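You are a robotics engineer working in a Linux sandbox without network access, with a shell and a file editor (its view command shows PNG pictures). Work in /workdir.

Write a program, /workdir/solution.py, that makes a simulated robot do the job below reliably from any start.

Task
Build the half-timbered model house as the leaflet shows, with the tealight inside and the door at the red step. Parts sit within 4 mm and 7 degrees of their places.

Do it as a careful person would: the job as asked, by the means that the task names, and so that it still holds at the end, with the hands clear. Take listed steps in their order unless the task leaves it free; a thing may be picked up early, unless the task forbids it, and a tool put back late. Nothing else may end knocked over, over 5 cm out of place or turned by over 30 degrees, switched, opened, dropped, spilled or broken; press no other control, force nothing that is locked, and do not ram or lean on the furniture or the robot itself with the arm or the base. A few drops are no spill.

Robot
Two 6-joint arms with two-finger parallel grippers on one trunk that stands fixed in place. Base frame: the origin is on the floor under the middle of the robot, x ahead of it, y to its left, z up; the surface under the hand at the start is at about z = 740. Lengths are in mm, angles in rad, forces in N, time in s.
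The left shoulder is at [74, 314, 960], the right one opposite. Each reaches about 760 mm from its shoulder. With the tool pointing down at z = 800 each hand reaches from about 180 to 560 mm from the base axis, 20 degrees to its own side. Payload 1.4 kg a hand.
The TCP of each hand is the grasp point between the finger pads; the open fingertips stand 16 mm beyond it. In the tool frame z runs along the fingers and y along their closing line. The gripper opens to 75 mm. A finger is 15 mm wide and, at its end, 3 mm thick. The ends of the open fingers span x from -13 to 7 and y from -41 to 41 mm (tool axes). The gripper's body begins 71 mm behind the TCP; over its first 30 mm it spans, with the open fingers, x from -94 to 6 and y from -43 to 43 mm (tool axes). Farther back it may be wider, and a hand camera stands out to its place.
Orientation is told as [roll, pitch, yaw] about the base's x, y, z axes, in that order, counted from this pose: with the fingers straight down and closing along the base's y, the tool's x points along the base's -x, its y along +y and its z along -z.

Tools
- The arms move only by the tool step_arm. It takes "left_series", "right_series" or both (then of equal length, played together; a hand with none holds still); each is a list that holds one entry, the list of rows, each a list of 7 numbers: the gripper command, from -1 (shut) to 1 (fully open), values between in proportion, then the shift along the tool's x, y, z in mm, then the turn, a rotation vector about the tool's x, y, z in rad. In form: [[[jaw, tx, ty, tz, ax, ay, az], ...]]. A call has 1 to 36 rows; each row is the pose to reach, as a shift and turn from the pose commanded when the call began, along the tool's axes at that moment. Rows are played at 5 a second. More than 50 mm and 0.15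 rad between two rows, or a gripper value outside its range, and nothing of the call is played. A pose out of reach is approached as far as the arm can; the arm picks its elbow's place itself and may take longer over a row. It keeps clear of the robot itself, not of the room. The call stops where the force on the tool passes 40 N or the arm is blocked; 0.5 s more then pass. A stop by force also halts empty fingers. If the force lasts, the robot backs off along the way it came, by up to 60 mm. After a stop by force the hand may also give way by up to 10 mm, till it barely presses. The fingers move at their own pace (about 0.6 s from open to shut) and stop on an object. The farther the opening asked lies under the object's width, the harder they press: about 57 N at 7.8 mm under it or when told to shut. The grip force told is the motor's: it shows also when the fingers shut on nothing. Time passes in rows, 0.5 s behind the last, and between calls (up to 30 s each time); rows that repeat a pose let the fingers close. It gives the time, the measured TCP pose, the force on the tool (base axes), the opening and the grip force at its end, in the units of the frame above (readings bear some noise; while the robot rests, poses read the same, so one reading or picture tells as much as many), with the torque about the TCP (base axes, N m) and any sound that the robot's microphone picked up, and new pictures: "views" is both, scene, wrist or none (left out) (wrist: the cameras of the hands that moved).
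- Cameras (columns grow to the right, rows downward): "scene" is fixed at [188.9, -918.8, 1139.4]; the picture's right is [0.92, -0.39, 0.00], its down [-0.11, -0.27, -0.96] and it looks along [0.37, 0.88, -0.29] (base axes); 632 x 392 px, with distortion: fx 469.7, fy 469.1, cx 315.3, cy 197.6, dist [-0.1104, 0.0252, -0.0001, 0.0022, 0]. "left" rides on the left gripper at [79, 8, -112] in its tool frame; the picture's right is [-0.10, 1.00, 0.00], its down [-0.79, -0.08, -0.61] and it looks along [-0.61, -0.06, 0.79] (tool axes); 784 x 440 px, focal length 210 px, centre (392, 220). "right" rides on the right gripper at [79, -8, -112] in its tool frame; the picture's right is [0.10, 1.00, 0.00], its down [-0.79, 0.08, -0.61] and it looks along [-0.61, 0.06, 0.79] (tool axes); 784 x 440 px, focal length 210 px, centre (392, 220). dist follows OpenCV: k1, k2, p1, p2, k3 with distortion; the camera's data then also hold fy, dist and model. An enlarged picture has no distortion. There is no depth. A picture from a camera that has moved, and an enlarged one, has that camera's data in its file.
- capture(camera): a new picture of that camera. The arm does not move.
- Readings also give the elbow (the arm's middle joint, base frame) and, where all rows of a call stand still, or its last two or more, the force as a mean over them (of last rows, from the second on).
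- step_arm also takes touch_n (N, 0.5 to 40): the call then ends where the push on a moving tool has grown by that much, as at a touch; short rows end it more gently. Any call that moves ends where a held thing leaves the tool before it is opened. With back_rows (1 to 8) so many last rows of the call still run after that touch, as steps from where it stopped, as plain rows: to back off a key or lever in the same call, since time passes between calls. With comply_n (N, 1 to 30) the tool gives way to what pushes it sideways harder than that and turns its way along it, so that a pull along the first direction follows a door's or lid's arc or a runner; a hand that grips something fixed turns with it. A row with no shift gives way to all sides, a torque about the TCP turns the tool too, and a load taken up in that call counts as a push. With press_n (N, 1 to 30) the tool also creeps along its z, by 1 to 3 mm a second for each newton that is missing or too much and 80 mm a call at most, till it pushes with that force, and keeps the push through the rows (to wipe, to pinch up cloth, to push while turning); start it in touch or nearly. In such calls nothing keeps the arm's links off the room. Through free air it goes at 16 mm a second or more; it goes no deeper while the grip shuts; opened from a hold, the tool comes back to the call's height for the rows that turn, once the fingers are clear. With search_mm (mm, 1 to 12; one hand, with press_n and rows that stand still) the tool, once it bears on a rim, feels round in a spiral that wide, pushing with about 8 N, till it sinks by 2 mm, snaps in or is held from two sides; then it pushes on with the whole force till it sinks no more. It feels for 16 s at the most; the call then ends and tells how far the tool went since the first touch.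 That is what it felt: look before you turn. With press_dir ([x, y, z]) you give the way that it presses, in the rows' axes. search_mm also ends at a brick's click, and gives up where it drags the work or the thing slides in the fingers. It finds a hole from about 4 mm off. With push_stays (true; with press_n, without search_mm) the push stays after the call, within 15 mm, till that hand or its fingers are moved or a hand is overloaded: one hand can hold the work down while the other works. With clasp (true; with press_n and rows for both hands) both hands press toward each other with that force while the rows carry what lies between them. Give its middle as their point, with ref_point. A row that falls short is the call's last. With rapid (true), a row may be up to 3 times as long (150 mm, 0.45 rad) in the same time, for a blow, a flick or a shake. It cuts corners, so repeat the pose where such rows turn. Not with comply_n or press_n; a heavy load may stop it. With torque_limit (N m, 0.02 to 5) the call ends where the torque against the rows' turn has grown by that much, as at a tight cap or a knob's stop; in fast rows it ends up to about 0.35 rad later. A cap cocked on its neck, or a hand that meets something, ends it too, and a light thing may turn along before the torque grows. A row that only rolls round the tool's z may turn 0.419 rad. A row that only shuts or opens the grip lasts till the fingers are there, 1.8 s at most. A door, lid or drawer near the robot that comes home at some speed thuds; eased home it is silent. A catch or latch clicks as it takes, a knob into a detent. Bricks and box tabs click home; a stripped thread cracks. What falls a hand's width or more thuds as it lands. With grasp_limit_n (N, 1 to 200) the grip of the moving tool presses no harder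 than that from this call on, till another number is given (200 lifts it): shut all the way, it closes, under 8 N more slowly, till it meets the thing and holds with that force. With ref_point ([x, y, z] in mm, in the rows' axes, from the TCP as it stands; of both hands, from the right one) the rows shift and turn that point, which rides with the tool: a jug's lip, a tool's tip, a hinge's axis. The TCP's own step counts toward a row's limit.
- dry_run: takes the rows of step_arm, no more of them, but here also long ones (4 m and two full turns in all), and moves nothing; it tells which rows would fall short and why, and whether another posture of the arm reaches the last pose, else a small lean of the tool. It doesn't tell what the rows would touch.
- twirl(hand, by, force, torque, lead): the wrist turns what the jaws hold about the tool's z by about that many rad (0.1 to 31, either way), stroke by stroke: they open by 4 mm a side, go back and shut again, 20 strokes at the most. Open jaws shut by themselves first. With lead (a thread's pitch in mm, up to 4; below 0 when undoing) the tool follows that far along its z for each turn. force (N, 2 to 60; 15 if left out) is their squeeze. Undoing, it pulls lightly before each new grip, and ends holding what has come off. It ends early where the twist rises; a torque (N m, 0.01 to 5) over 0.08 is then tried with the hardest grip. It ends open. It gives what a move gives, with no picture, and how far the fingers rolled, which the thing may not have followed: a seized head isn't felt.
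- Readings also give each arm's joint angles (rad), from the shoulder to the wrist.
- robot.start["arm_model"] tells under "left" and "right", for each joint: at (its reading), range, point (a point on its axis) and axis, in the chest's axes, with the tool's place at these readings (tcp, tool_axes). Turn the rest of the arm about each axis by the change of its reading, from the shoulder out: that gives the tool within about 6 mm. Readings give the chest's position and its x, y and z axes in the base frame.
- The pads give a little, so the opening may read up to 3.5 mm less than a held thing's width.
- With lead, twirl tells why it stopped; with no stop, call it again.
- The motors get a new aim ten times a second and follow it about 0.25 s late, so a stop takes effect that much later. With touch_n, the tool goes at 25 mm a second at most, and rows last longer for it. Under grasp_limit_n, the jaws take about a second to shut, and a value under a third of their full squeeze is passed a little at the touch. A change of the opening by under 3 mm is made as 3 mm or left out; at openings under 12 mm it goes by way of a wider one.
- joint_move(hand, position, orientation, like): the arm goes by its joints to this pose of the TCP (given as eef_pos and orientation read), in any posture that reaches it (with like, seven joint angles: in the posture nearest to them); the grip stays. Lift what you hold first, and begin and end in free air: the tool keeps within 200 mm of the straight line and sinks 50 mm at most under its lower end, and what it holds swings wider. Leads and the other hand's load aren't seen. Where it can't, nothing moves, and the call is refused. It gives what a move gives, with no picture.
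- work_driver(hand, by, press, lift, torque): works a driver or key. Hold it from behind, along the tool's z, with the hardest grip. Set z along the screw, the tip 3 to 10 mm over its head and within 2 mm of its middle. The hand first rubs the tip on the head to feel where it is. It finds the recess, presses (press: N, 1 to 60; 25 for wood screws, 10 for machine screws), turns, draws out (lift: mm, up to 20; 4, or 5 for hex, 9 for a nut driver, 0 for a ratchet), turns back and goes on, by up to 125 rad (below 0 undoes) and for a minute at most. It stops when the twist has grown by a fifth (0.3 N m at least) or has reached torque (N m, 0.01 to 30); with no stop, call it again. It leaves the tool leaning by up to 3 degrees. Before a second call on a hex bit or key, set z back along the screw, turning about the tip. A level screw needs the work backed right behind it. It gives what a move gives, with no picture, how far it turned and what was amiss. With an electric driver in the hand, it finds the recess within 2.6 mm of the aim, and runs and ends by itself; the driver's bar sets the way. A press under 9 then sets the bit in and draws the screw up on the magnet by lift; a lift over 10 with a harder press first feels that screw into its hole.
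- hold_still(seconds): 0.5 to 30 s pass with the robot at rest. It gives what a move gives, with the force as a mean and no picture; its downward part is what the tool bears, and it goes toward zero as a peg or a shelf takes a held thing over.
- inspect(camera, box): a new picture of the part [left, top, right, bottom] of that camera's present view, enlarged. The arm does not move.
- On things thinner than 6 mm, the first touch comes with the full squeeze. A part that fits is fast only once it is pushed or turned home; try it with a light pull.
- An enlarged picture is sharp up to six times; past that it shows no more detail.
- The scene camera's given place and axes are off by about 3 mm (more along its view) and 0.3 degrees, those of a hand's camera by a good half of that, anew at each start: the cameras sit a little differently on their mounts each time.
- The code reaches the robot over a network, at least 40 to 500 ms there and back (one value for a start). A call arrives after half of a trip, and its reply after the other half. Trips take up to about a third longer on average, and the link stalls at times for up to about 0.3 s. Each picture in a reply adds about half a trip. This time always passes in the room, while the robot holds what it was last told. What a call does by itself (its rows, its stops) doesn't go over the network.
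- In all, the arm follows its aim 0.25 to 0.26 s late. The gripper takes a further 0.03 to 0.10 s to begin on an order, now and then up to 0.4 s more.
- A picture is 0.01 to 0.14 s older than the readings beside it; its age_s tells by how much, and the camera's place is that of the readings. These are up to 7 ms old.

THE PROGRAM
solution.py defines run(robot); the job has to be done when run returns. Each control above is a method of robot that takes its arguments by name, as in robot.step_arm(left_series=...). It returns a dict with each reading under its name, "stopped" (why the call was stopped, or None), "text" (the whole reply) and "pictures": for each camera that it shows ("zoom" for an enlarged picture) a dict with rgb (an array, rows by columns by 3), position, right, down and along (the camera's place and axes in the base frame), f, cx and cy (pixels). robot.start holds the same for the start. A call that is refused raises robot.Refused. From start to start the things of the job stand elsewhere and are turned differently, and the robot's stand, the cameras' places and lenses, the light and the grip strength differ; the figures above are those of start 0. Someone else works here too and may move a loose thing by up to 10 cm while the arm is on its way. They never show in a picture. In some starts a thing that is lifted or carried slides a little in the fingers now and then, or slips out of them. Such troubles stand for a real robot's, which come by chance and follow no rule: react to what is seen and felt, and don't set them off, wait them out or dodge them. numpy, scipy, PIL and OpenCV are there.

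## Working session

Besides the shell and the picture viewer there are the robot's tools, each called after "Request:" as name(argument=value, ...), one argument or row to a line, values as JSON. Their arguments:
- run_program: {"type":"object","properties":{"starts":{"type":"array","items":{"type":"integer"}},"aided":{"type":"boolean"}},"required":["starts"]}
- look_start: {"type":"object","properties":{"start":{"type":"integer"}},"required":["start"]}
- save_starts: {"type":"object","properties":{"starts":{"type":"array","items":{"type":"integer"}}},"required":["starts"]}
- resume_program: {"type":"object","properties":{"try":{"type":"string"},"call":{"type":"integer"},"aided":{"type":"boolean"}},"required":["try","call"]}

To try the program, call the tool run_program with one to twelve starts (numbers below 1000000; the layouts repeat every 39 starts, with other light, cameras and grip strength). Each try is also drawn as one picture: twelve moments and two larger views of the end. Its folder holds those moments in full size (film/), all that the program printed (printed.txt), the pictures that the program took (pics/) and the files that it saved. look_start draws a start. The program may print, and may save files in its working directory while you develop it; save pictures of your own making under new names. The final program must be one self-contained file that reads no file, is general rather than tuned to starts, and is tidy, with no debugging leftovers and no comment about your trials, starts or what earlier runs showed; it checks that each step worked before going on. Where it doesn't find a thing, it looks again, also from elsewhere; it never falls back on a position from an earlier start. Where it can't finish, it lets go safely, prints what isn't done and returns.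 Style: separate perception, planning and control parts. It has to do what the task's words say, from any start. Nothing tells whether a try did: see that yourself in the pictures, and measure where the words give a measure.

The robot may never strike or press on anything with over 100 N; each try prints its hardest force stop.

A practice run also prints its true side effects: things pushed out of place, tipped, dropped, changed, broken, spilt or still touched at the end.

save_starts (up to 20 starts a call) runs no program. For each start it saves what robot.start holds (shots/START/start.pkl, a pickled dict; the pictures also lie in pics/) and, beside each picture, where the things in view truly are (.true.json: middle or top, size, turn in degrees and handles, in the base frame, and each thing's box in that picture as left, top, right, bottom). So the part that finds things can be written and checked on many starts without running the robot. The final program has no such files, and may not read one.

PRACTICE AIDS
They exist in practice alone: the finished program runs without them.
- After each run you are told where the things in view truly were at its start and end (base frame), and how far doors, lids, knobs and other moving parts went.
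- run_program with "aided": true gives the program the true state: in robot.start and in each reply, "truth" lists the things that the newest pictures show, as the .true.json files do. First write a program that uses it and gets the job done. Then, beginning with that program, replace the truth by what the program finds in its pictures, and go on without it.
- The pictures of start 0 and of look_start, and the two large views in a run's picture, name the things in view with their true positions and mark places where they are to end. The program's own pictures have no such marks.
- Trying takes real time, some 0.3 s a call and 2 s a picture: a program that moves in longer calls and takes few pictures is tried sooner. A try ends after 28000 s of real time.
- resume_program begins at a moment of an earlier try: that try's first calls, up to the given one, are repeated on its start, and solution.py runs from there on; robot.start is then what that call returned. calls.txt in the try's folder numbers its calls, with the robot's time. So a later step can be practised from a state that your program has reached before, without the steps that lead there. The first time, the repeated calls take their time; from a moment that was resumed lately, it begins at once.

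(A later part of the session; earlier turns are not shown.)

```bash
cd /workdir && wc -l src/*.py && cat build.sh
```

```text
    17 src/00_head.py
   268 src/10_geometry.py
   257 src/20_parts.py
    99 src/25_arm.py
   207 src/30_vision.py
   156 src/35_search.py
   220 src/40_world.py
   188 src/45_sight.py
    70 src/47_ground.py
   170 src/50_room.py
   426 src/55_plan.py
   280 src/56_shove.py
   124 src/57_site.py
   183 src/60_control.py
    71 src/65_crew.py
   198 src/68_lookout.py
   224 src/70_skills.py
   118 src/80_job.py
  3276 total
#!/bin/bash
# ./build.sh [extra dev files...]  -> solution.py
cd /workdir; : > solution.py; first=1
for f in src/*.py "$@"; do [ $first = 1 ] || printf '\n\n' >> solution.py; first=0; cat $f >> solution.py; done
python3 -m py_compile solution.py
```

```bash
cd /workdir && cat src/56_shove.py
```

```text
# ======================================================================
# Planning: shoving a thing over the table, with the shut fingertips or with a stick
# ======================================================================

SHOVE_LENGTHS = (40.0, 85.0)
SHOVE_SHARES = np.linspace(0, 1, 7)
SHOVE_GAP = 4.0  # from the fingertips to the wall before they push
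YAW_STEPS = 48
TIPS = np.vstack([finger.outline[finger.outline[:, 2] > -35][::2, :3] for finger in FINGERS.values()])
SHOVE_REACH = 735.0
MOST_FETCH_TRIES, MOST_FETCH_PLACES = 1500, 80
TIGHT_ALLOWANCE = 2.5
AWKWARD = 5.0  # a taking that costs more is worth a shove first
LANE = Shape([block(-40, 220, -90, 90, -10, 100, HAND)])  # the room that a leaning hand needs before a part


class Pusher:
    """What shoves: the shut fingertips of either hand, or the foot of a post that one hand holds as a stick."""

    def __init__(self, hand=None, kind=None, place=None):
        self.hand, self.stick = hand, [(kind.hull, place)] if hand else []
        self.tips = np.vstack([TIPS] + [apply(inner, shape.probes) for shape, inner in self.stick])
        self.reach = SHOVE_REACH + (120 if hand else 30)
        leans = range(0, 91, 10) if hand else (*range(-10, 41, 10), 46, 51, 55, 58, 61)
        self.turns = np.array([rot_y(-lean * DEG) @ rot_x(tilt * DEG) @ rot_z(roll * DEG) @ FINGERS_DOWN
                               for lean in leans for tilt in (-20, 0, 20) for roll in (-90, -70, -45, 0, 45, 70, 90)])


FINGERTIPS = Pusher()


def spot_of(places):
    return places[..., 0, 3] + 1j * places[..., 1, 3]


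def pose_key(spots, yaws):
    """Equal for poses on the table that are nearly the same."""
    return np.round(spots / 16) + 100 * np.round(yaws % (2 * np.pi) / (8 * DEG))


def remoteness(places):
    return np.maximum(reach_to(spot_of(places)) - 560, 0) / 14


def reach_to(spots):
    """How far positions, given as complex numbers, lie from the nearer arm."""
    return np.minimum(*(np.abs(spots - complex(*arm_base(side)[:2])) for side in (-1, 1)))


class Shoves:
    """Where each shove takes a kind of thing, in its own frame: positions as complex numbers, and yaws."""

    def __init__(self, kind):
        foot = kind.hull.corners[kind.hull.corners[:, 2] < kind.hull.low[2] + 0.1]
        radius = 0.85 * np.linalg.norm(foot[:, :2], axis=1).max()  # at which the table's friction acts
        rows = [(*shove, length * np.clip(radius / 45, 0.55, 1)) for shove in kind.shoves for length in SHOVE_LENGTHS]
        self.points, self.headings, self.walls, self.highest, self.lengths = (np.array(column, float) for column in zip(*rows))
        self.contacts = contacts = self.points[:, 0] + 1j * self.points[:, 1]
        ways = np.exp(1j * self.headings)
        spins = (contacts.conj() * ways).imag / radius ** 2 + 1e-9
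        self.yaws = np.outer(spins * self.lengths / np.abs(ways + 1j * spins * contacts), SHOVE_SHARES)
        self.spots = (ways / (1j * spins))[:, None] * (np.exp(1j * self.yaws) - 1)
        self.paths = pose(np.stack([self.spots.real, self.spots.imag, 0 * self.yaws], -1), rot_z(self.yaws))

    def efforts(self, numbers, gaps):
        return 0.5 + self.lengths[numbers] / 400 + np.maximum(30 - gaps, 0) / 40


shoves_for = functools.cache(Shoves)


class Shove:
    """One hand's shove. The thing's path and the tool's poses are given in the thing's first frame."""

    def __init__(self, hand, thing, number, tools, tip, approach, retreat):
        self.hand, self.thing, self.contact = hand, thing, number // len(SHOVE_LENGTHS)
        self.path, self.tools, self.tip = shoves_for(thing.kind).paths[number], tools, tip
        self.approach, self.retreat, self.cost = approach, retreat, np.inf
        self.drags = not shoves_for(thing.kind).walls[number]


def shove_tools(hand, pusher, kind, place, number):
    """For each turn of the tool: its poses along a shove, the same drawn back from the wall, and its touching point."""
    shoves = shoves_for(kind)
    path = place @ shoves.paths[number]
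    contacts = apply(path, shoves.points[number])
    ways = path[:, :3, :3] @ rot_z(shoves.headings[number])[:, 0]
    outward = contacts[0] - arm_base(hand.side)
    turns = rot_z(np.arctan2(outward[1], outward[0])) @ pusher.turns
    points = pusher.tips @ np.swapaxes(turns, 1, 2)
    lowest = points[..., 2].min(1)
    ahead = np.where(points[..., 2] <= lowest[:, None] + shoves.walls[number], points @ ways[0], -np.inf)
    touching = ahead > ahead.max(1, keepdims=True) - 1
    touch = (points * touching[..., None]).sum(1) / touching.sum(1)[:, None]
    low = touch[:, 2] - lowest < shoves.highest[number]
    tools = pose(contacts[:, None] - np.c_[touch[:, :2], lowest][low], turns[low])
    return tools, shifted(tools, 1.5 * UP - SHOVE_GAP * ways[:, None]), np.einsum("ni,nij->nj", touch[low], turns[low])


def rough_shove_costs(room, tools):
    costs = np.maximum(station_costs(room, tools[0], UP, 0), station_costs(room, tools[-1], UP, 0))
    return costs + 1.5 * (1 + tools[0, :, 2, 2]) / (1 - np.cos(45 * DEG))


def hand_for_shove(rooms, thing, place, number, pusher=FINGERTIPS):
    """The best way to carry out a shove on a thing at a given pose; None if neither hand can."""
    shoves, options = shoves_for(thing.kind), []
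    for room in rooms:
        distance = np.linalg.norm((apply(place, shoves.points[number]) - arm_base(room.hand.side))[:2])
        futile = (room.hand, number // len(SHOVE_LENGTHS)) in thing.futile
        if distance > pusher.reach or futile or pusher.hand not in (None, room.hand):
            continue
        tools, apart, tips = shove_tools(room.hand, pusher, thing.kind, place, number)
        costs = rough_shove_costs(room, tools)
        options += [(costs[k], room, tools[:, k], apart[:, k], tips[k]) for k in np.flatnonzero(np.isfinite(costs))]
    for _, room, tools, apart, tip in sorted(options, key=lambda option: option[0])[:12]:
        movers = hand_bodies(0) + pusher.stick
        if min(clearance(movers, tools, room.bodies), room.floor_clearance(movers[2:], tools)) > 5:
            places = place @ shoves.paths[number]
            legs = [empty_leg(room, Body(thing.kind.hull, places[k]), apart[k], [(0.0, 0.0)], pusher.stick) for k in (0, -1)]
            if np.isfinite(legs[0].cost + legs[1].cost):
                return Shove(room.hand, thing, number, inverse(place) @ np.r_[apart[:1], tools[1:]], tip, *legs)
    return None


class Leeway:
    """How much room a kind of thing has on the table, at each position and yaw."""

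    def __init__(self, free, kind):
        corners = cv2.convexHull(np.float32(kind.hull.corners[:, :2]))[:, 0] @ (1, 1j)
        rim = np.concatenate([np.linspace(a, b, int(abs(b - a) / 16) + 2) for a, b in zip(corners, np.roll(corners, 1))])
        size, maps = int(np.abs(rim).max() / CELL) + 1, []
        for yaw in np.arange(YAW_STEPS) * 2 * np.pi / YAW_STEPS:
            cells, kernel = np.round(rim * np.exp(1j * yaw) / CELL) + size * (1 + 1j), np.zeros((2 * size + 1,) * 2, np.uint8)
            kernel[cells.real.astype(int), cells.imag.astype(int)] = 1
            maps.append(cv2.erode(np.uint8(np.minimum(free, 255)), kernel))
        self.maps = np.array(maps)

    def at(self, spots, yaws):
        cells = cells_of(np.stack([spots.real, spots.imag], -1))
        steps = np.rint(yaws * YAW_STEPS / (2 * np.pi)).astype(int) % YAW_STEPS
        return self.maps[steps, cells[..., 0], cells[..., 1]].astype(float)


class Outcomes:
    """Places to which a few shoves bring a thing, each with its effort and the shoves that lead there."""

    def __init__(self, thing, leeway, firsts, rounds, region):
        shoves, self.thing = shoves_for(thing.kind), thing
        spots, yaws = np.array([complex(*thing.pose[:2, 3])]), np.array([yaw_of(thing.pose)])
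        efforts, self.routes = np.zeros(1), np.full((1, rounds), -1)
        least_gap, frontier = min(leeway.at(spots, yaws)[0] - 3, 15), np.zeros(1, int)
        for step in range(rounds):
            parents, numbers = (grid.ravel() for grid in np.meshgrid(frontier, firsts if step == 0 else range(len(shoves.spots))))
            new_spots = spots[parents, None] + np.exp(1j * yaws[parents, None]) * shoves.spots[numbers, 2::2]
            new_yaws = yaws[parents, None] + shoves.yaws[numbers, 2::2]
            gaps = leeway.at(new_spots, new_yaws).min(1)
            new_efforts = efforts[parents] + shoves.efforts(numbers, gaps)
            touched = reach_to(spots[parents] + np.exp(1j * yaws[parents]) * shoves.contacts[numbers])
            new_efforts += np.maximum(touched - SHOVE_REACH + 30, 0) / 40
            good = np.flatnonzero((gaps >= least_gap) & region(new_spots[:, -1]) & ((touched < SHOVE_REACH) | (step == 0)))
            good = good[np.argsort(new_efforts[good])]
            known, routes = len(spots), self.routes[parents[good]]
            routes[:, step] = numbers[good]
            spots, yaws, efforts = np.r_[spots, new_spots[good, -1]], np.r_[yaws, new_yaws[good, -1]], np.r_[efforts, new_efforts[good]]
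            kept = np.sort(np.unique(pose_key(spots, yaws), return_index=True)[1])
            spots, yaws, efforts, self.routes = spots[kept], yaws[kept], efforts[kept], np.r_[self.routes, routes][kept]
            frontier = np.random.default_rng(0).permutation(np.arange(known, len(kept)))[:1200]
        self.places = pose(np.c_[spots.real, spots.imag, np.full(len(spots), thing.pose[2, 3])], rot_z(yaws))
        self.efforts, self.gaps = efforts, leeway.at(spots, yaws)

    def sweep(self, number):
        """The poses through which the thing passes on the way to one of the places."""
        places = [self.thing.pose]
        for shove in self.routes[number][self.routes[number] >= 0]:
            places += list(places[-1] @ shoves_for(self.thing.kind).paths[shove, 2::2])
        return np.array(places)


def possible_shoves(rooms, thing):
    return {number: shove for number in range(len(shoves_for(thing.kind).spots))
            if (shove := hand_for_shove(rooms, thing, thing.pose, number))}


def rough_ease(rooms, kind, places):
    """A guess at what it costs to get a part from each of these places."""
    grips = grips_for(kind)
    tools = places[:, None] @ grips.tools[grips.usual]
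    taking = np.min([(station_costs(room, tools, UP, 0) + grips.costs[grips.usual]).min(1) for room in rooms], 0)
    return np.minimum(taking, 5 + remoteness(places))


def plan_fetch(planner, thing, pusher=FINGERTIPS, stuck=False):
    """The first of some shoves that bring a part to where it is easier to take; None if there are none.

    Stuck, the part can't be moved on from where it is, even if it can be taken there.
    """
    if thing.support is not None or thing.pose[2, 2] < 0.99 or not thing.kind.shoves:
        return None
    kind, rooms = thing.kind, [planner.room(hand, [thing]) for hand in planner.world.hands]
    shoves, leeway = shoves_for(kind), Leeway(planner.free_table(planner.standing([thing]), 0), kind)
    least_gap = min(leeway.at(spot_of(thing.pose), yaw_of(thing.pose)) - 3, 15)
    queue, order, seen = [], itertools.count(), set()

    def taking_cost(place):
        return min(Takings(room, kind, place, 0.0).least_cost() for room in rooms)

    def go_on_from(place, effort, first):
        spots, yaws = spot_of(place) + np.exp(1j * yaw_of(place)) * shoves.spots[:, 2::2], yaw_of(place) + shoves.yaws[:, 2::2]
        gaps = leeway.at(spots, yaws).min(1)
        numbers = np.flatnonzero(gaps >= least_gap)
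        efforts = effort + shoves.efforts(numbers, gaps[numbers])
        for number, after, ease in zip(numbers, efforts, rough_ease(rooms, kind, place @ shoves.paths[numbers, -1])):
            heapq.heappush(queue, (after + ease, next(order), after, place, number, first))

    present, best = taking_cost(thing.pose), None
    least = min(np.inf if stuck else present, OUT_OF_REACH + remoteness(thing.pose))
    go_on_from(thing.pose, 0.7, None)
    for _ in range(MOST_FETCH_TRIES):
        if not queue or queue[0][0] > least or len(seen) > MOST_FETCH_PLACES:
            break
        _, _, effort, before, number, first = heapq.heappop(queue)
        place = before @ shoves.paths[number, -1]
        key = pose_key(spot_of(place), yaw_of(place) * (not kind.shape.round_about_z))
        if key not in seen and (shove := hand_for_shove(rooms, thing, before, number, pusher)):
            seen.add(key)
            go_on_from(place, effort, first or shove)
            taking = taking_cost(place)
            cost = effort + min(taking if taking < present - 1 else np.inf, OUT_OF_REACH + remoteness(place))
            if cost < least:
                best = first or shove
                least = best.cost = cost
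    return best


class Raking:
    """A hand takes a post, and shoves a part with it."""

    def __init__(self, thing, post, taking):
        self.thing, self.post, self.taking = thing, post, taking


def plan_raking(planner, thing):
    """How to bring a part nearer that the fingers can't get at; None if no post helps."""
    grips, ways, best = grips_for(CORNER_POST), {}, (np.inf, None)
    for post in planner.world.things:
        if post.kind is CORNER_POST and post.known and not post.built:
            for takings, number in itertools.product(planner.takings(post), np.flatnonzero(grips.plain & (grips.pads[:, 2] > 65))):
                if np.isfinite(takings.costs[number]) and np.isfinite((taking := takings.check(number)).cost):
                    ways.setdefault((taking.hand, round(taking.grip[2, 0], 2)), []).append(Raking(thing, post, taking))
    for raking in (min(alike, key=lambda each: each.taking.cost) for alike in ways.values()):
        if shove := plan_fetch(planner, thing, Pusher(raking.taking.hand, CORNER_POST, inverse(raking.taking.grip))):
            best = min(best, (shove.cost + raking.taking.cost, raking), key=lambda each: each[0])
    return best[1]


def plan_unblocking(planner, thing):
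    """A move that takes a loose part out from between an arm and a part that it can't get at; None if there is none."""
    spot = thing.pose[:3, 3]
    home = min((arm_base(hand.side) - spot for hand in planner.world.hands), key=np.linalg.norm)
    lane = Body(LANE, flat_pose(*spot[:2], TABLE_Z, np.arctan2(home[1], home[0])))
    loose = [each for each in planner.loose_parts()
             if each is not thing and clearance([(each.kind.hull, np.eye(4))], each.pose[None], [lane]) < 0]
    for each in sorted(loose, key=lambda each: gap(each.pose, thing.pose)[0]):
        if move := planner.clearing(each, [lane]) or plan_fetch(planner, each):
            return move
    return None


def plan_move(planner, things, goals):
    """The next move toward having one of some like parts at one of the goals; None if there is none."""
    for allowance in (0.0, TIGHT_ALLOWANCE):
        planner.allowance = allowance
        if transfer := planner.next_transfer(things, goals):
            return transfer.taking.cost > AWKWARD and plan_fetch(planner, transfer.thing) or transfer
        moves = (plan(planner, thing) for plan in (functools.partial(plan_fetch, stuck=True), plan_raking, plan_unblocking)
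                 for thing in things)
        if move := next(filter(None, moves), None):
            return move
    return None
```

```bash
cd /workdir && cat src/20_parts.py
```

```text
# ======================================================================
# The kit: what each part looks like, where it can be held, where it goes
# ======================================================================

COLOURS = {
    "unknown": (0, 0, 0), "hand": (30, 30, 30), "table": (70, 86, 64), "wood": (150, 115, 76),
    "stone": (82, 77, 71), "red": (108, 40, 31), "brass": (110, 78, 20), "dark": (14, 11, 9),
    "timber": (52, 37, 29), "plaster": (135, 130, 118), "brick": (104, 62, 45),
    "green": (40, 80, 55), "blue": (38, 67, 117), "yellow": (157, 137, 71), "wax": (135, 129, 111),
}
(UNKNOWN, HAND, TABLE, WOOD, STONE, RED, BRASS, DARK, TIMBER, PLASTER, BRICK, GREEN, BLUE,
 YELLOW, WAX) = range(len(COLOURS))

TABLE_Z = 740.0
BOARD_Z = 24.0
FRAME_Z = BOARD_Z + 78.0
GABLE_Z = FRAME_Z + 15.0
RIDGE_Z = GABLE_Z + 66.0
CHIMNEY_Z = RIDGE_Z + 22.0
SOCKETS = [(x, y) for x in (-75, 0, 75) for y in (-45, 45)]
ROOT_HALF = np.sqrt(0.5)
MAKESHIFT = 3.1


class Kind:
    """A kind of thing.

    A hold is a pad point, the closing direction, the width and a cost; from MAKESHIFT on, it only does
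    for moving the thing about the table. A shove is the point where a fingertip goes, the way that it
    pushes, the height of the wall that it meets, and how high up that wall it may touch; with no wall,
    it presses on the top and drags. The falls are the turns by which the thing can come to lie on a
    side, and the slack is how far the closing fingers can turn it on the table.
    """

    def __init__(self, name, solids, hull=None, turns=1, holds=(), depth=0.0, stand=0.0, weight=0.2, shoves=(), falls=(),
                 slack=30 * DEG):
        self.name, self.weight, self.shoves, self.falls, self.slack = name, weight, shoves, falls, slack
        self.shape = Shape(solids, round_about_z=turns > 4)
        self.hull = self.shape if hull is None else Shape(hull)
        self.turns = [flat_pose(0, 0, 0, 2 * np.pi * k / turns) for k in range(turns)]
        self.holds = holds
        self.depth = depth  # how far it is guided, along its own z, on the way into its place
        self.stand = stand  # height of its origin over the table when it stands upright
        self.slender = bool(falls) and self.hull.high[2] > 60
        self.leanings = [rot_exp(rot_log(falls[0]) * share) for share in (0.28, 0.5, 0.84) if self.slender]

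    def lying(self, turn, floor):
        """Its pose when it lies turned like this on a floor, with its middle over the origin."""
        return pose(np.r_[-(turn @ self.shape.middle)[:2], floor - (self.hull.corners @ turn[2]).min()], turn)


def bar(a, b, width):
    """The outline of a strip between two points."""
    a, b = np.array(a, float), np.array(b, float)
    side = unit(np.array([a[1] - b[1], b[0] - a[0]])) * width / 2
    return [a - side, b - side, b + side, a + side]


def shoves_around(half_x, half_y, along_x, along_y, floor, wall, highest=np.inf, askew=(0.0,)):
    """Shoves against the four walls of a rectangle."""
    return [(point, heading + turn, wall, highest) for turn in askew for s in (-1, 1) for point, heading in
            [((x, s * half_y, floor), -s * np.pi / 2) for x in along_x]
            + [((s * half_x, y, floor), (s + 1) * np.pi / 2) for y in along_y]]


def drags_from(points, turns=(-90, -60, -30, 0, 30, 60, 90)):
    """Drags from points on a top, and from those opposite, away from the middle."""
    return [((s * x, s * y, z), np.arctan2(s * y, s * x) + turn * DEG, 0, np.inf) for x, y, z in points for s in (-1, 1) for turn in turns]


def side_falls(count):
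    return [rot_y(np.pi / 2) @ rot_z(k * np.pi / 2) for k in range(count)]


def shallow_holds(z, aside, width, cost):
    """Holds near each face of a square upright, for the fingertips alone."""
    return [((-s * aside * np.sin(angle), s * aside * np.cos(angle), z), angle, width, cost)
            for angle in (0, np.pi / 2) for s in (-1, 1)]


def plinth_kind():
    hull = [block(-104.5, 104.5, -74.6, 74.6, 0, 12, STONE), block(-88, 88, -58, 58, 12, BOARD_Z, WOOD),
            block(-59.8, -15.2, -72.8, -58, 12, 20.5, RED)]
    outer, inner = circle(22.8, sides=14), circle(20, sides=14)
    ring = [prism([outer[k - 1], outer[k], inner[k], inner[k - 1]], BOARD_Z, 27.3, BRASS) for k in range(14)]
    holes = [block(x - 6.45, x + 6.45, y - 6.45, y + 6.45, BOARD_Z - 0.3, BOARD_Z + 0.02, DARK)
             for x, y in SOCKETS]
    shoves = [(point, *rest) for point, *rest in shoves_around(88, 58, (-73, -40, 0, 40, 73), (-43, 0, 43), 12, 12, askew=(-0.2, 0.2))
              if not (point[1] == -58 and -70 < point[0] < -5)]
    return Kind("plinth", hull + ring + holes, hull + [prism(circle(23.1, sides=8), BOARD_Z, 28, BRASS)],
                weight=12.0, shoves=shoves)


def tealight_kind():
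    body = prism(circle(19, sides=32), 0, 18.2, WAX)
    flame = [taper(circle(2.9, sides=10), circle(3.9, sides=10), 18.2, 22.5, BRASS),
             taper(circle(3.9, sides=10), circle(1.1, sides=10), 22.5, 32.5, BRASS)]
    hull = [prism(circle(18.8, sides=12), 0, 18.2, WAX), block(-3.5, 3.5, -3.5, 3.5, 18.2, 33, BRASS)]
    holds = [((0, 0, z), angle, 38, cost) for angle in np.arange(12) * np.pi / 12
             for z, cost in ((16.0, 0.0), (19.0, 0.6))]
    shoves = [((-19 * np.cos(angle), -19 * np.sin(angle), 9), angle, 9, 9) for angle in np.arange(24) * np.pi / 12]
    return Kind("tealight", [body] + flame, hull, 12, holds, 3.0, shoves=shoves, falls=side_falls(1), slack=0.0)


def post_kind(name, peg, corner):
    if corner:
        body = [(-10, 6, -10, 6), (6, 10, -10, -3.6), (-10, -3.6, 6, 10), (3.6, 10, 3.6, 10)]
    else:
        body = [(-6, 6, -3.6, 3.6), (-10, 10, 3.6, 10), (-10, 10, -10, -3.6)]
    tenon = block(-5.8, 5.8, -5.8, 5.8, -11, 0, TIMBER)
    top = 78 + peg
    solids = [block(*sides, 0, 78, TIMBER) for sides in body] + [
        tenon, prism(circle(3.9, sides=12), 78, top - 2, WOOD),
        taper(circle(3.9, sides=12), circle(2.7, sides=12), top - 2, top, WOOD)]
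    hull = [block(-10, 10, -10, 10, 0, 78, TIMBER), tenon, prism(circle(4, sides=6), 78, top, WOOD)]
    holds = [((0, 0, z), angle, 20, cost) for angle in (0, np.pi / 2) for z, cost in ((60, 0.0), (68, 0.2))]
    holds += shallow_holds(60, 5, 20, 1.5) + [((0, 0, z), angle, 20, MAKESHIFT) for angle in (0, np.pi / 2) for z in (14, 36)]
    return Kind(name, solids, hull, 1 if corner else 2, holds, 11.0, 11.0, falls=side_falls(4 if corner else 2))


def panel_kind(name, half, ground, prints):
    solids = [block(-half, half, -2.98, 2.98, 0, 77, WOOD), block(0.02 - half, half - 0.02, -3, 3, 0.02, 76.98, ground)]
    solids += [prism(outline, -3.01 - 0.01 * k, 3.01 + 0.01 * k, colour, 1)
               for k, (outline, colour) in enumerate(prints)]
    holds = [((x, 0, z), np.pi / 2, 6, abs(x) / 40 + cost) for x in (0, -8, 8, -15, 15)
             for z, cost in ((62, 0.0), (69, 0.4))]
    holds += [((0, y, z), 0, 2 * half, MAKESHIFT) for y in (-8.5, 8.5) for z in (44, 64) if 2 * half < 65]
    return Kind(name, solids, [block(-half, half, -3, 3, 0, 77, ground)], 2, holds, 78.0, falls=[rot_x(np.pi / 2)])


def braces(half):
    return [(bar((-half * side, 2.5), (half * side, 74.5), 6.8), TIMBER) for side in (-1, 1)]


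def frame_kind():
    beams = [block(-85, 85, 35, 55, 0, 14.8, TIMBER), block(-85, 85, -55, -35, 0, 14.8, TIMBER)]
    beams += [block(x - 10, x + 10, -35, 35, 0, 14.8, TIMBER) for x in (-75, 0, 75)]
    holes = [prism(circle(4.75, x, y, 12), 14.5, 14.82, DARK) for x, y in SOCKETS]
    holds = [((0, y, z), 0, 20, abs(y) / 20 + cost) for y in (0, -12, 12) for z, cost in ((11.5, 0.0), (14.5, 0.6))]
    shoves = shoves_around(85, 55, (-65, 0, 65), (-35, 35), 2, 13) + shoves_around(-65, -35, (-37, 37), (0,), 2, 13)
    return Kind("timber frame", beams + holes, beams, 2, holds, 25.0, weight=1.1, shoves=shoves)


def gable_kind():
    beam = block(-10, 10, -80, 80, 0, 12, TIMBER)
    wall = prism([(-70, 12), (70, 12), (16, 66), (-16, 66)], -4, 4, PLASTER, 0)
    extras, prints = [], [rectangle(-3.6, 3.6, 12, 65.98), rectangle(-40, 40, 34, 39.8)]
    for s in (-1, 1):
        extras.append(prism([(7.7 * s, 66), (16 * s, 66), (7.7 * s, 74.1)], -4, 4, TIMBER, 0))
        extras.append(prism([(70.7 * s, 12), (80 * s, 12), (76.3 * s, 17.6)], -6, 6, TIMBER, 0))
        prints.append([(60.3 * s, 12), (69.9 * s, 12), (15.9 * s, 65.98), (6.3 * s, 65.98)])
    prints = [prism(outline, -4.02, 4.02, TIMBER, 0) for outline in prints]
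    holds = [((0, y, z), 0, 8, cost) for y, z, cost in ((0, 50, 0.0), (0, 58, 0.3), (-20, 48, 0.9), (20, 48, 0.9))]
    shoves = shoves_around(10, 80, (0,), (-74, 74), 2, 16, 9)
    return Kind("gable", [beam, wall] + extras + prints, [beam, wall] + extras, 2, holds, 10.0, weight=0.7, shoves=shoves, slack=45 * DEG)


def ridge_kind():
    hull = [block(-100, 100, -6.9, 6.9, 0, 22, TIMBER),
            taper(rectangle(-69, 69, -6.8, 6.8), rectangle(-70.4, 70.4, -6.8, 6.8), -6, 0, TIMBER),
            block(-3.8, 3.8, -3.8, 3.8, 22, 31.7, WOOD)]
    holds = [((0, 0, z), np.pi / 2, 13.8, cost) for z, cost in ((12, 0.0), (17, 0.3))]
    holds += [((x, 0, 15), np.pi / 2, 13.8, 1.6) for x in (-30, 30)]
    holds += [((x, 0, 17), np.pi / 2, 13.8, 2.6) for x in (-50, 50)]
    holds += [((0, 0, z), 0, 7.6, MAKESHIFT) for z in (32, 34.5)]
    shoves = shoves_around(0, 6.9, (-60, -30, 30, 60), (), -4, 26, 6) + shoves_around(100, 6.9, (-88, 88), (0,), 2, 20, 12)
    return Kind("ridge beam", hull, hull, 2, holds, 8.1, 6.0, 0.5, shoves, slack=45 * DEG)


def roof_kind():
    def at(x, up, back=0.0):
        """A point of the dormer, up its front and back from it."""
        return x, -25.6 + ROOT_HALF * (up + back), 6 + ROOT_HALF * (up - back)

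    def pane(half, low, high, proud, colour):
        outline = rectangle(-half, half, low, high)
        return Solid([at(*p, -proud) for p in outline], [at(*p, 0.2) for p in outline], colour)

    front = [(-13.1, 29.5), (13.1, 29.5), (0, 41.6)]
    hull = [block(-100, 100, -42.95, 42.95, 0, 6, RED),
            prism([at(0, 0)[1:], at(0, 29.5)[1:], at(0, 29.5, 29.5)[1:]], -13.1, 13.1, PLASTER, 0),
            Solid([at(*p, 0.05) for p in front], [at(*p, p[1]) for p in front], RED)]
    hull += [block(x - 4, x + 4, -26, 26, -5, 0, WOOD) for x in (-65.5, 65.5)]
    prints = [Solid([at(*p) for p in front], [at(*p, 0.05) for p in front], PLASTER),
              pane(7.8, 7.7, 27.4, 0.02, TIMBER), pane(6.0, 9.5, 25.6, 0.04, YELLOW)]
    holds = [((0, -4.7, z), 0, 26.2, cost) for z, cost in ((16.5, 0.0), (19, 0.4), (21, 1.0))]
    shoves = shoves_around(100, 43, (-85, -45, 0, 45, 85), (-28, 0, 28), -2, 8) + drags_from([(62, 0, 6)])
    return Kind("roof half", hull + prints, hull, 1, holds, 7.5, 5.0, 0.9, shoves)


def chimney_kind():
    solids = [block(-11.8, 11.8, -11.8, 11.8, 0, 34.5, BRICK), block(-13.7, 13.7, -13.7, 13.7, 34.5, 37.5, STONE)]
    holds = [((0, 0, z), angle, 27.4, cost) for angle in (0, np.pi / 2) for z, cost in ((31, 0.0), (36, 0.3))]
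    return Kind("chimney", solids, solids, 4, holds + shallow_holds(37, 9, 27.4, 1.0), 9.7, weight=0.1,
                shoves=shoves_around(12, 12, (-4, 4), (-4, 4), 6, 31, 6), falls=side_falls(1))


PLINTH, TEALIGHT, FRAME = plinth_kind(), tealight_kind(), frame_kind()
GABLE, RIDGE, ROOF, CHIMNEY = gable_kind(), ridge_kind(), roof_kind(), chimney_kind()
CORNER_POST, WALL_POST = post_kind("corner post", 25, True), post_kind("wall post", 13, False)
PLASTER_PANEL = panel_kind("plaster panel", 30.9, PLASTER,
                           braces(28.5) + [(rectangle(-30.85, 30.85, 35.4, 41.6), TIMBER)])
BRICK_PANEL = panel_kind("brick panel", 38.45, BRICK, braces(36))
DOOR_PANEL = panel_kind("door panel", 30.9, PLASTER,
                        [(rectangle(-21, 21, 0.1, 66.7), TIMBER), (rectangle(-18, 18, 0.1, 63.4), GREEN)])
WINDOW_PANEL = panel_kind("window panel", 30.9, PLASTER,
                          [(rectangle(-24.7, 24.7, 25.5, 64), BLUE), (rectangle(-12.5, 12.5, 28.5, 61.5), YELLOW),
                           (rectangle(-30.85, 30.85, 20.5, 25.5), TIMBER)])
POST_RACK = Kind("post rack", [block(-75, 75, -48, 48, 0, 16.7, WOOD)])
PANEL_RACK = Kind("panel rack", [block(-100, 100, -61, 61, 0, 16.7, WOOD)])
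RACK_DEPTH = 13.0
BOARD_TOPS = {POST_RACK: 16.7, PANEL_RACK: 16.7, PLINTH: BOARD_Z}
LOPSIDED = (PLINTH, ROOF, POST_RACK)  # these look nearly the same when turned half round
TABLE_TOP = Shape([block(-3000, 3000, -3000, 3000, TABLE_Z - 30, TABLE_Z, TABLE)])

RACKED = {
    POST_RACK: [(kind, flat_pose(x, y, 17, yaw * DEG)) for kind, x, y, yaw in (
        (CORNER_POST, -52, 26, 0), (CORNER_POST, 0, 26, -90), (CORNER_POST, 52, 26, 0),
        (CORNER_POST, -52, -26, -90), (WALL_POST, 0, -26, 0), (WALL_POST, 52, -26, -90))],
    PANEL_RACK: [(kind, pose((x, y, 4))) for kind, x, y in (
        (DOOR_PANEL, -54, -46), (WINDOW_PANEL, 54, -46), (PLASTER_PANEL, -54, 0),
        (PLASTER_PANEL, 54, 0), (BRICK_PANEL, -54, 46), (BRICK_PANEL, 54, 46))],
}


def roof_seat(yaw):
    """A roof half lies on the gables' slopes with its eave against their stops."""
    eave = pose((0, -70.3, GABLE_Z + 11.7), rot_x(45 * DEG))
    return flat_pose(0, 0, 0, yaw) @ eave @ pose((0, 42.95, 0))


# The parts that a part rests on, and the points on them that decide where it goes.
CARRIERS = {
    GABLE: (FRAME, [(x, y, 15) for x, y in SOCKETS]),
    RIDGE: (GABLE, [(0, 0, 66)]),
    ROOF: (GABLE, [(0, 0, 45)]),
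    CHIMNEY: (RIDGE, [(-4, 0, 28), (4, 0, 28)]),
}
PEG_TOPS = (103.0, 91.0)  # a panel passes these on its way down to the grooves
ENTRY_SHIFTS = {ROOF: (0.0, 2.2)}  # where the way in lies beside the place itself
SIDE_PLAY = {ROOF: 2.7}  # farther aside than this, a runner rides on a gable

# The leaflet's steps: the parts of each, with their places on the plinth.
LEAFLET = [
    [(TEALIGHT, pose((0, 0, BOARD_Z)))],
    [(CORNER_POST, flat_pose(x, y, BOARD_Z, yaw * DEG))
     for x, y, yaw in ((-75, -45, 0), (75, -45, 90), (75, 45, 180), (-75, 45, -90))],
    [(WALL_POST, pose((0, y, BOARD_Z))) for y in (-45, 45)],
    [(PLASTER_PANEL, pose((x, 45, BOARD_Z))) for x in (-37.5, 37.5)],
    [(BRICK_PANEL, flat_pose(x, 0, BOARD_Z, 90 * DEG)) for x in (-75, 75)],
    [(WINDOW_PANEL, pose((37.5, -45, BOARD_Z))), (DOOR_PANEL, pose((-37.5, -45, BOARD_Z)))],
    [(FRAME, pose((0, 0, FRAME_Z)))],
    [(GABLE, pose((x, 0, GABLE_Z))) for x in (-75, 75)],
    [(RIDGE, pose((0, 0, RIDGE_Z)))],
    [(ROOF, roof_seat(yaw)) for yaw in (0, np.pi)],
    [(CHIMNEY, pose((0, 0, CHIMNEY_Z)))],
]
```

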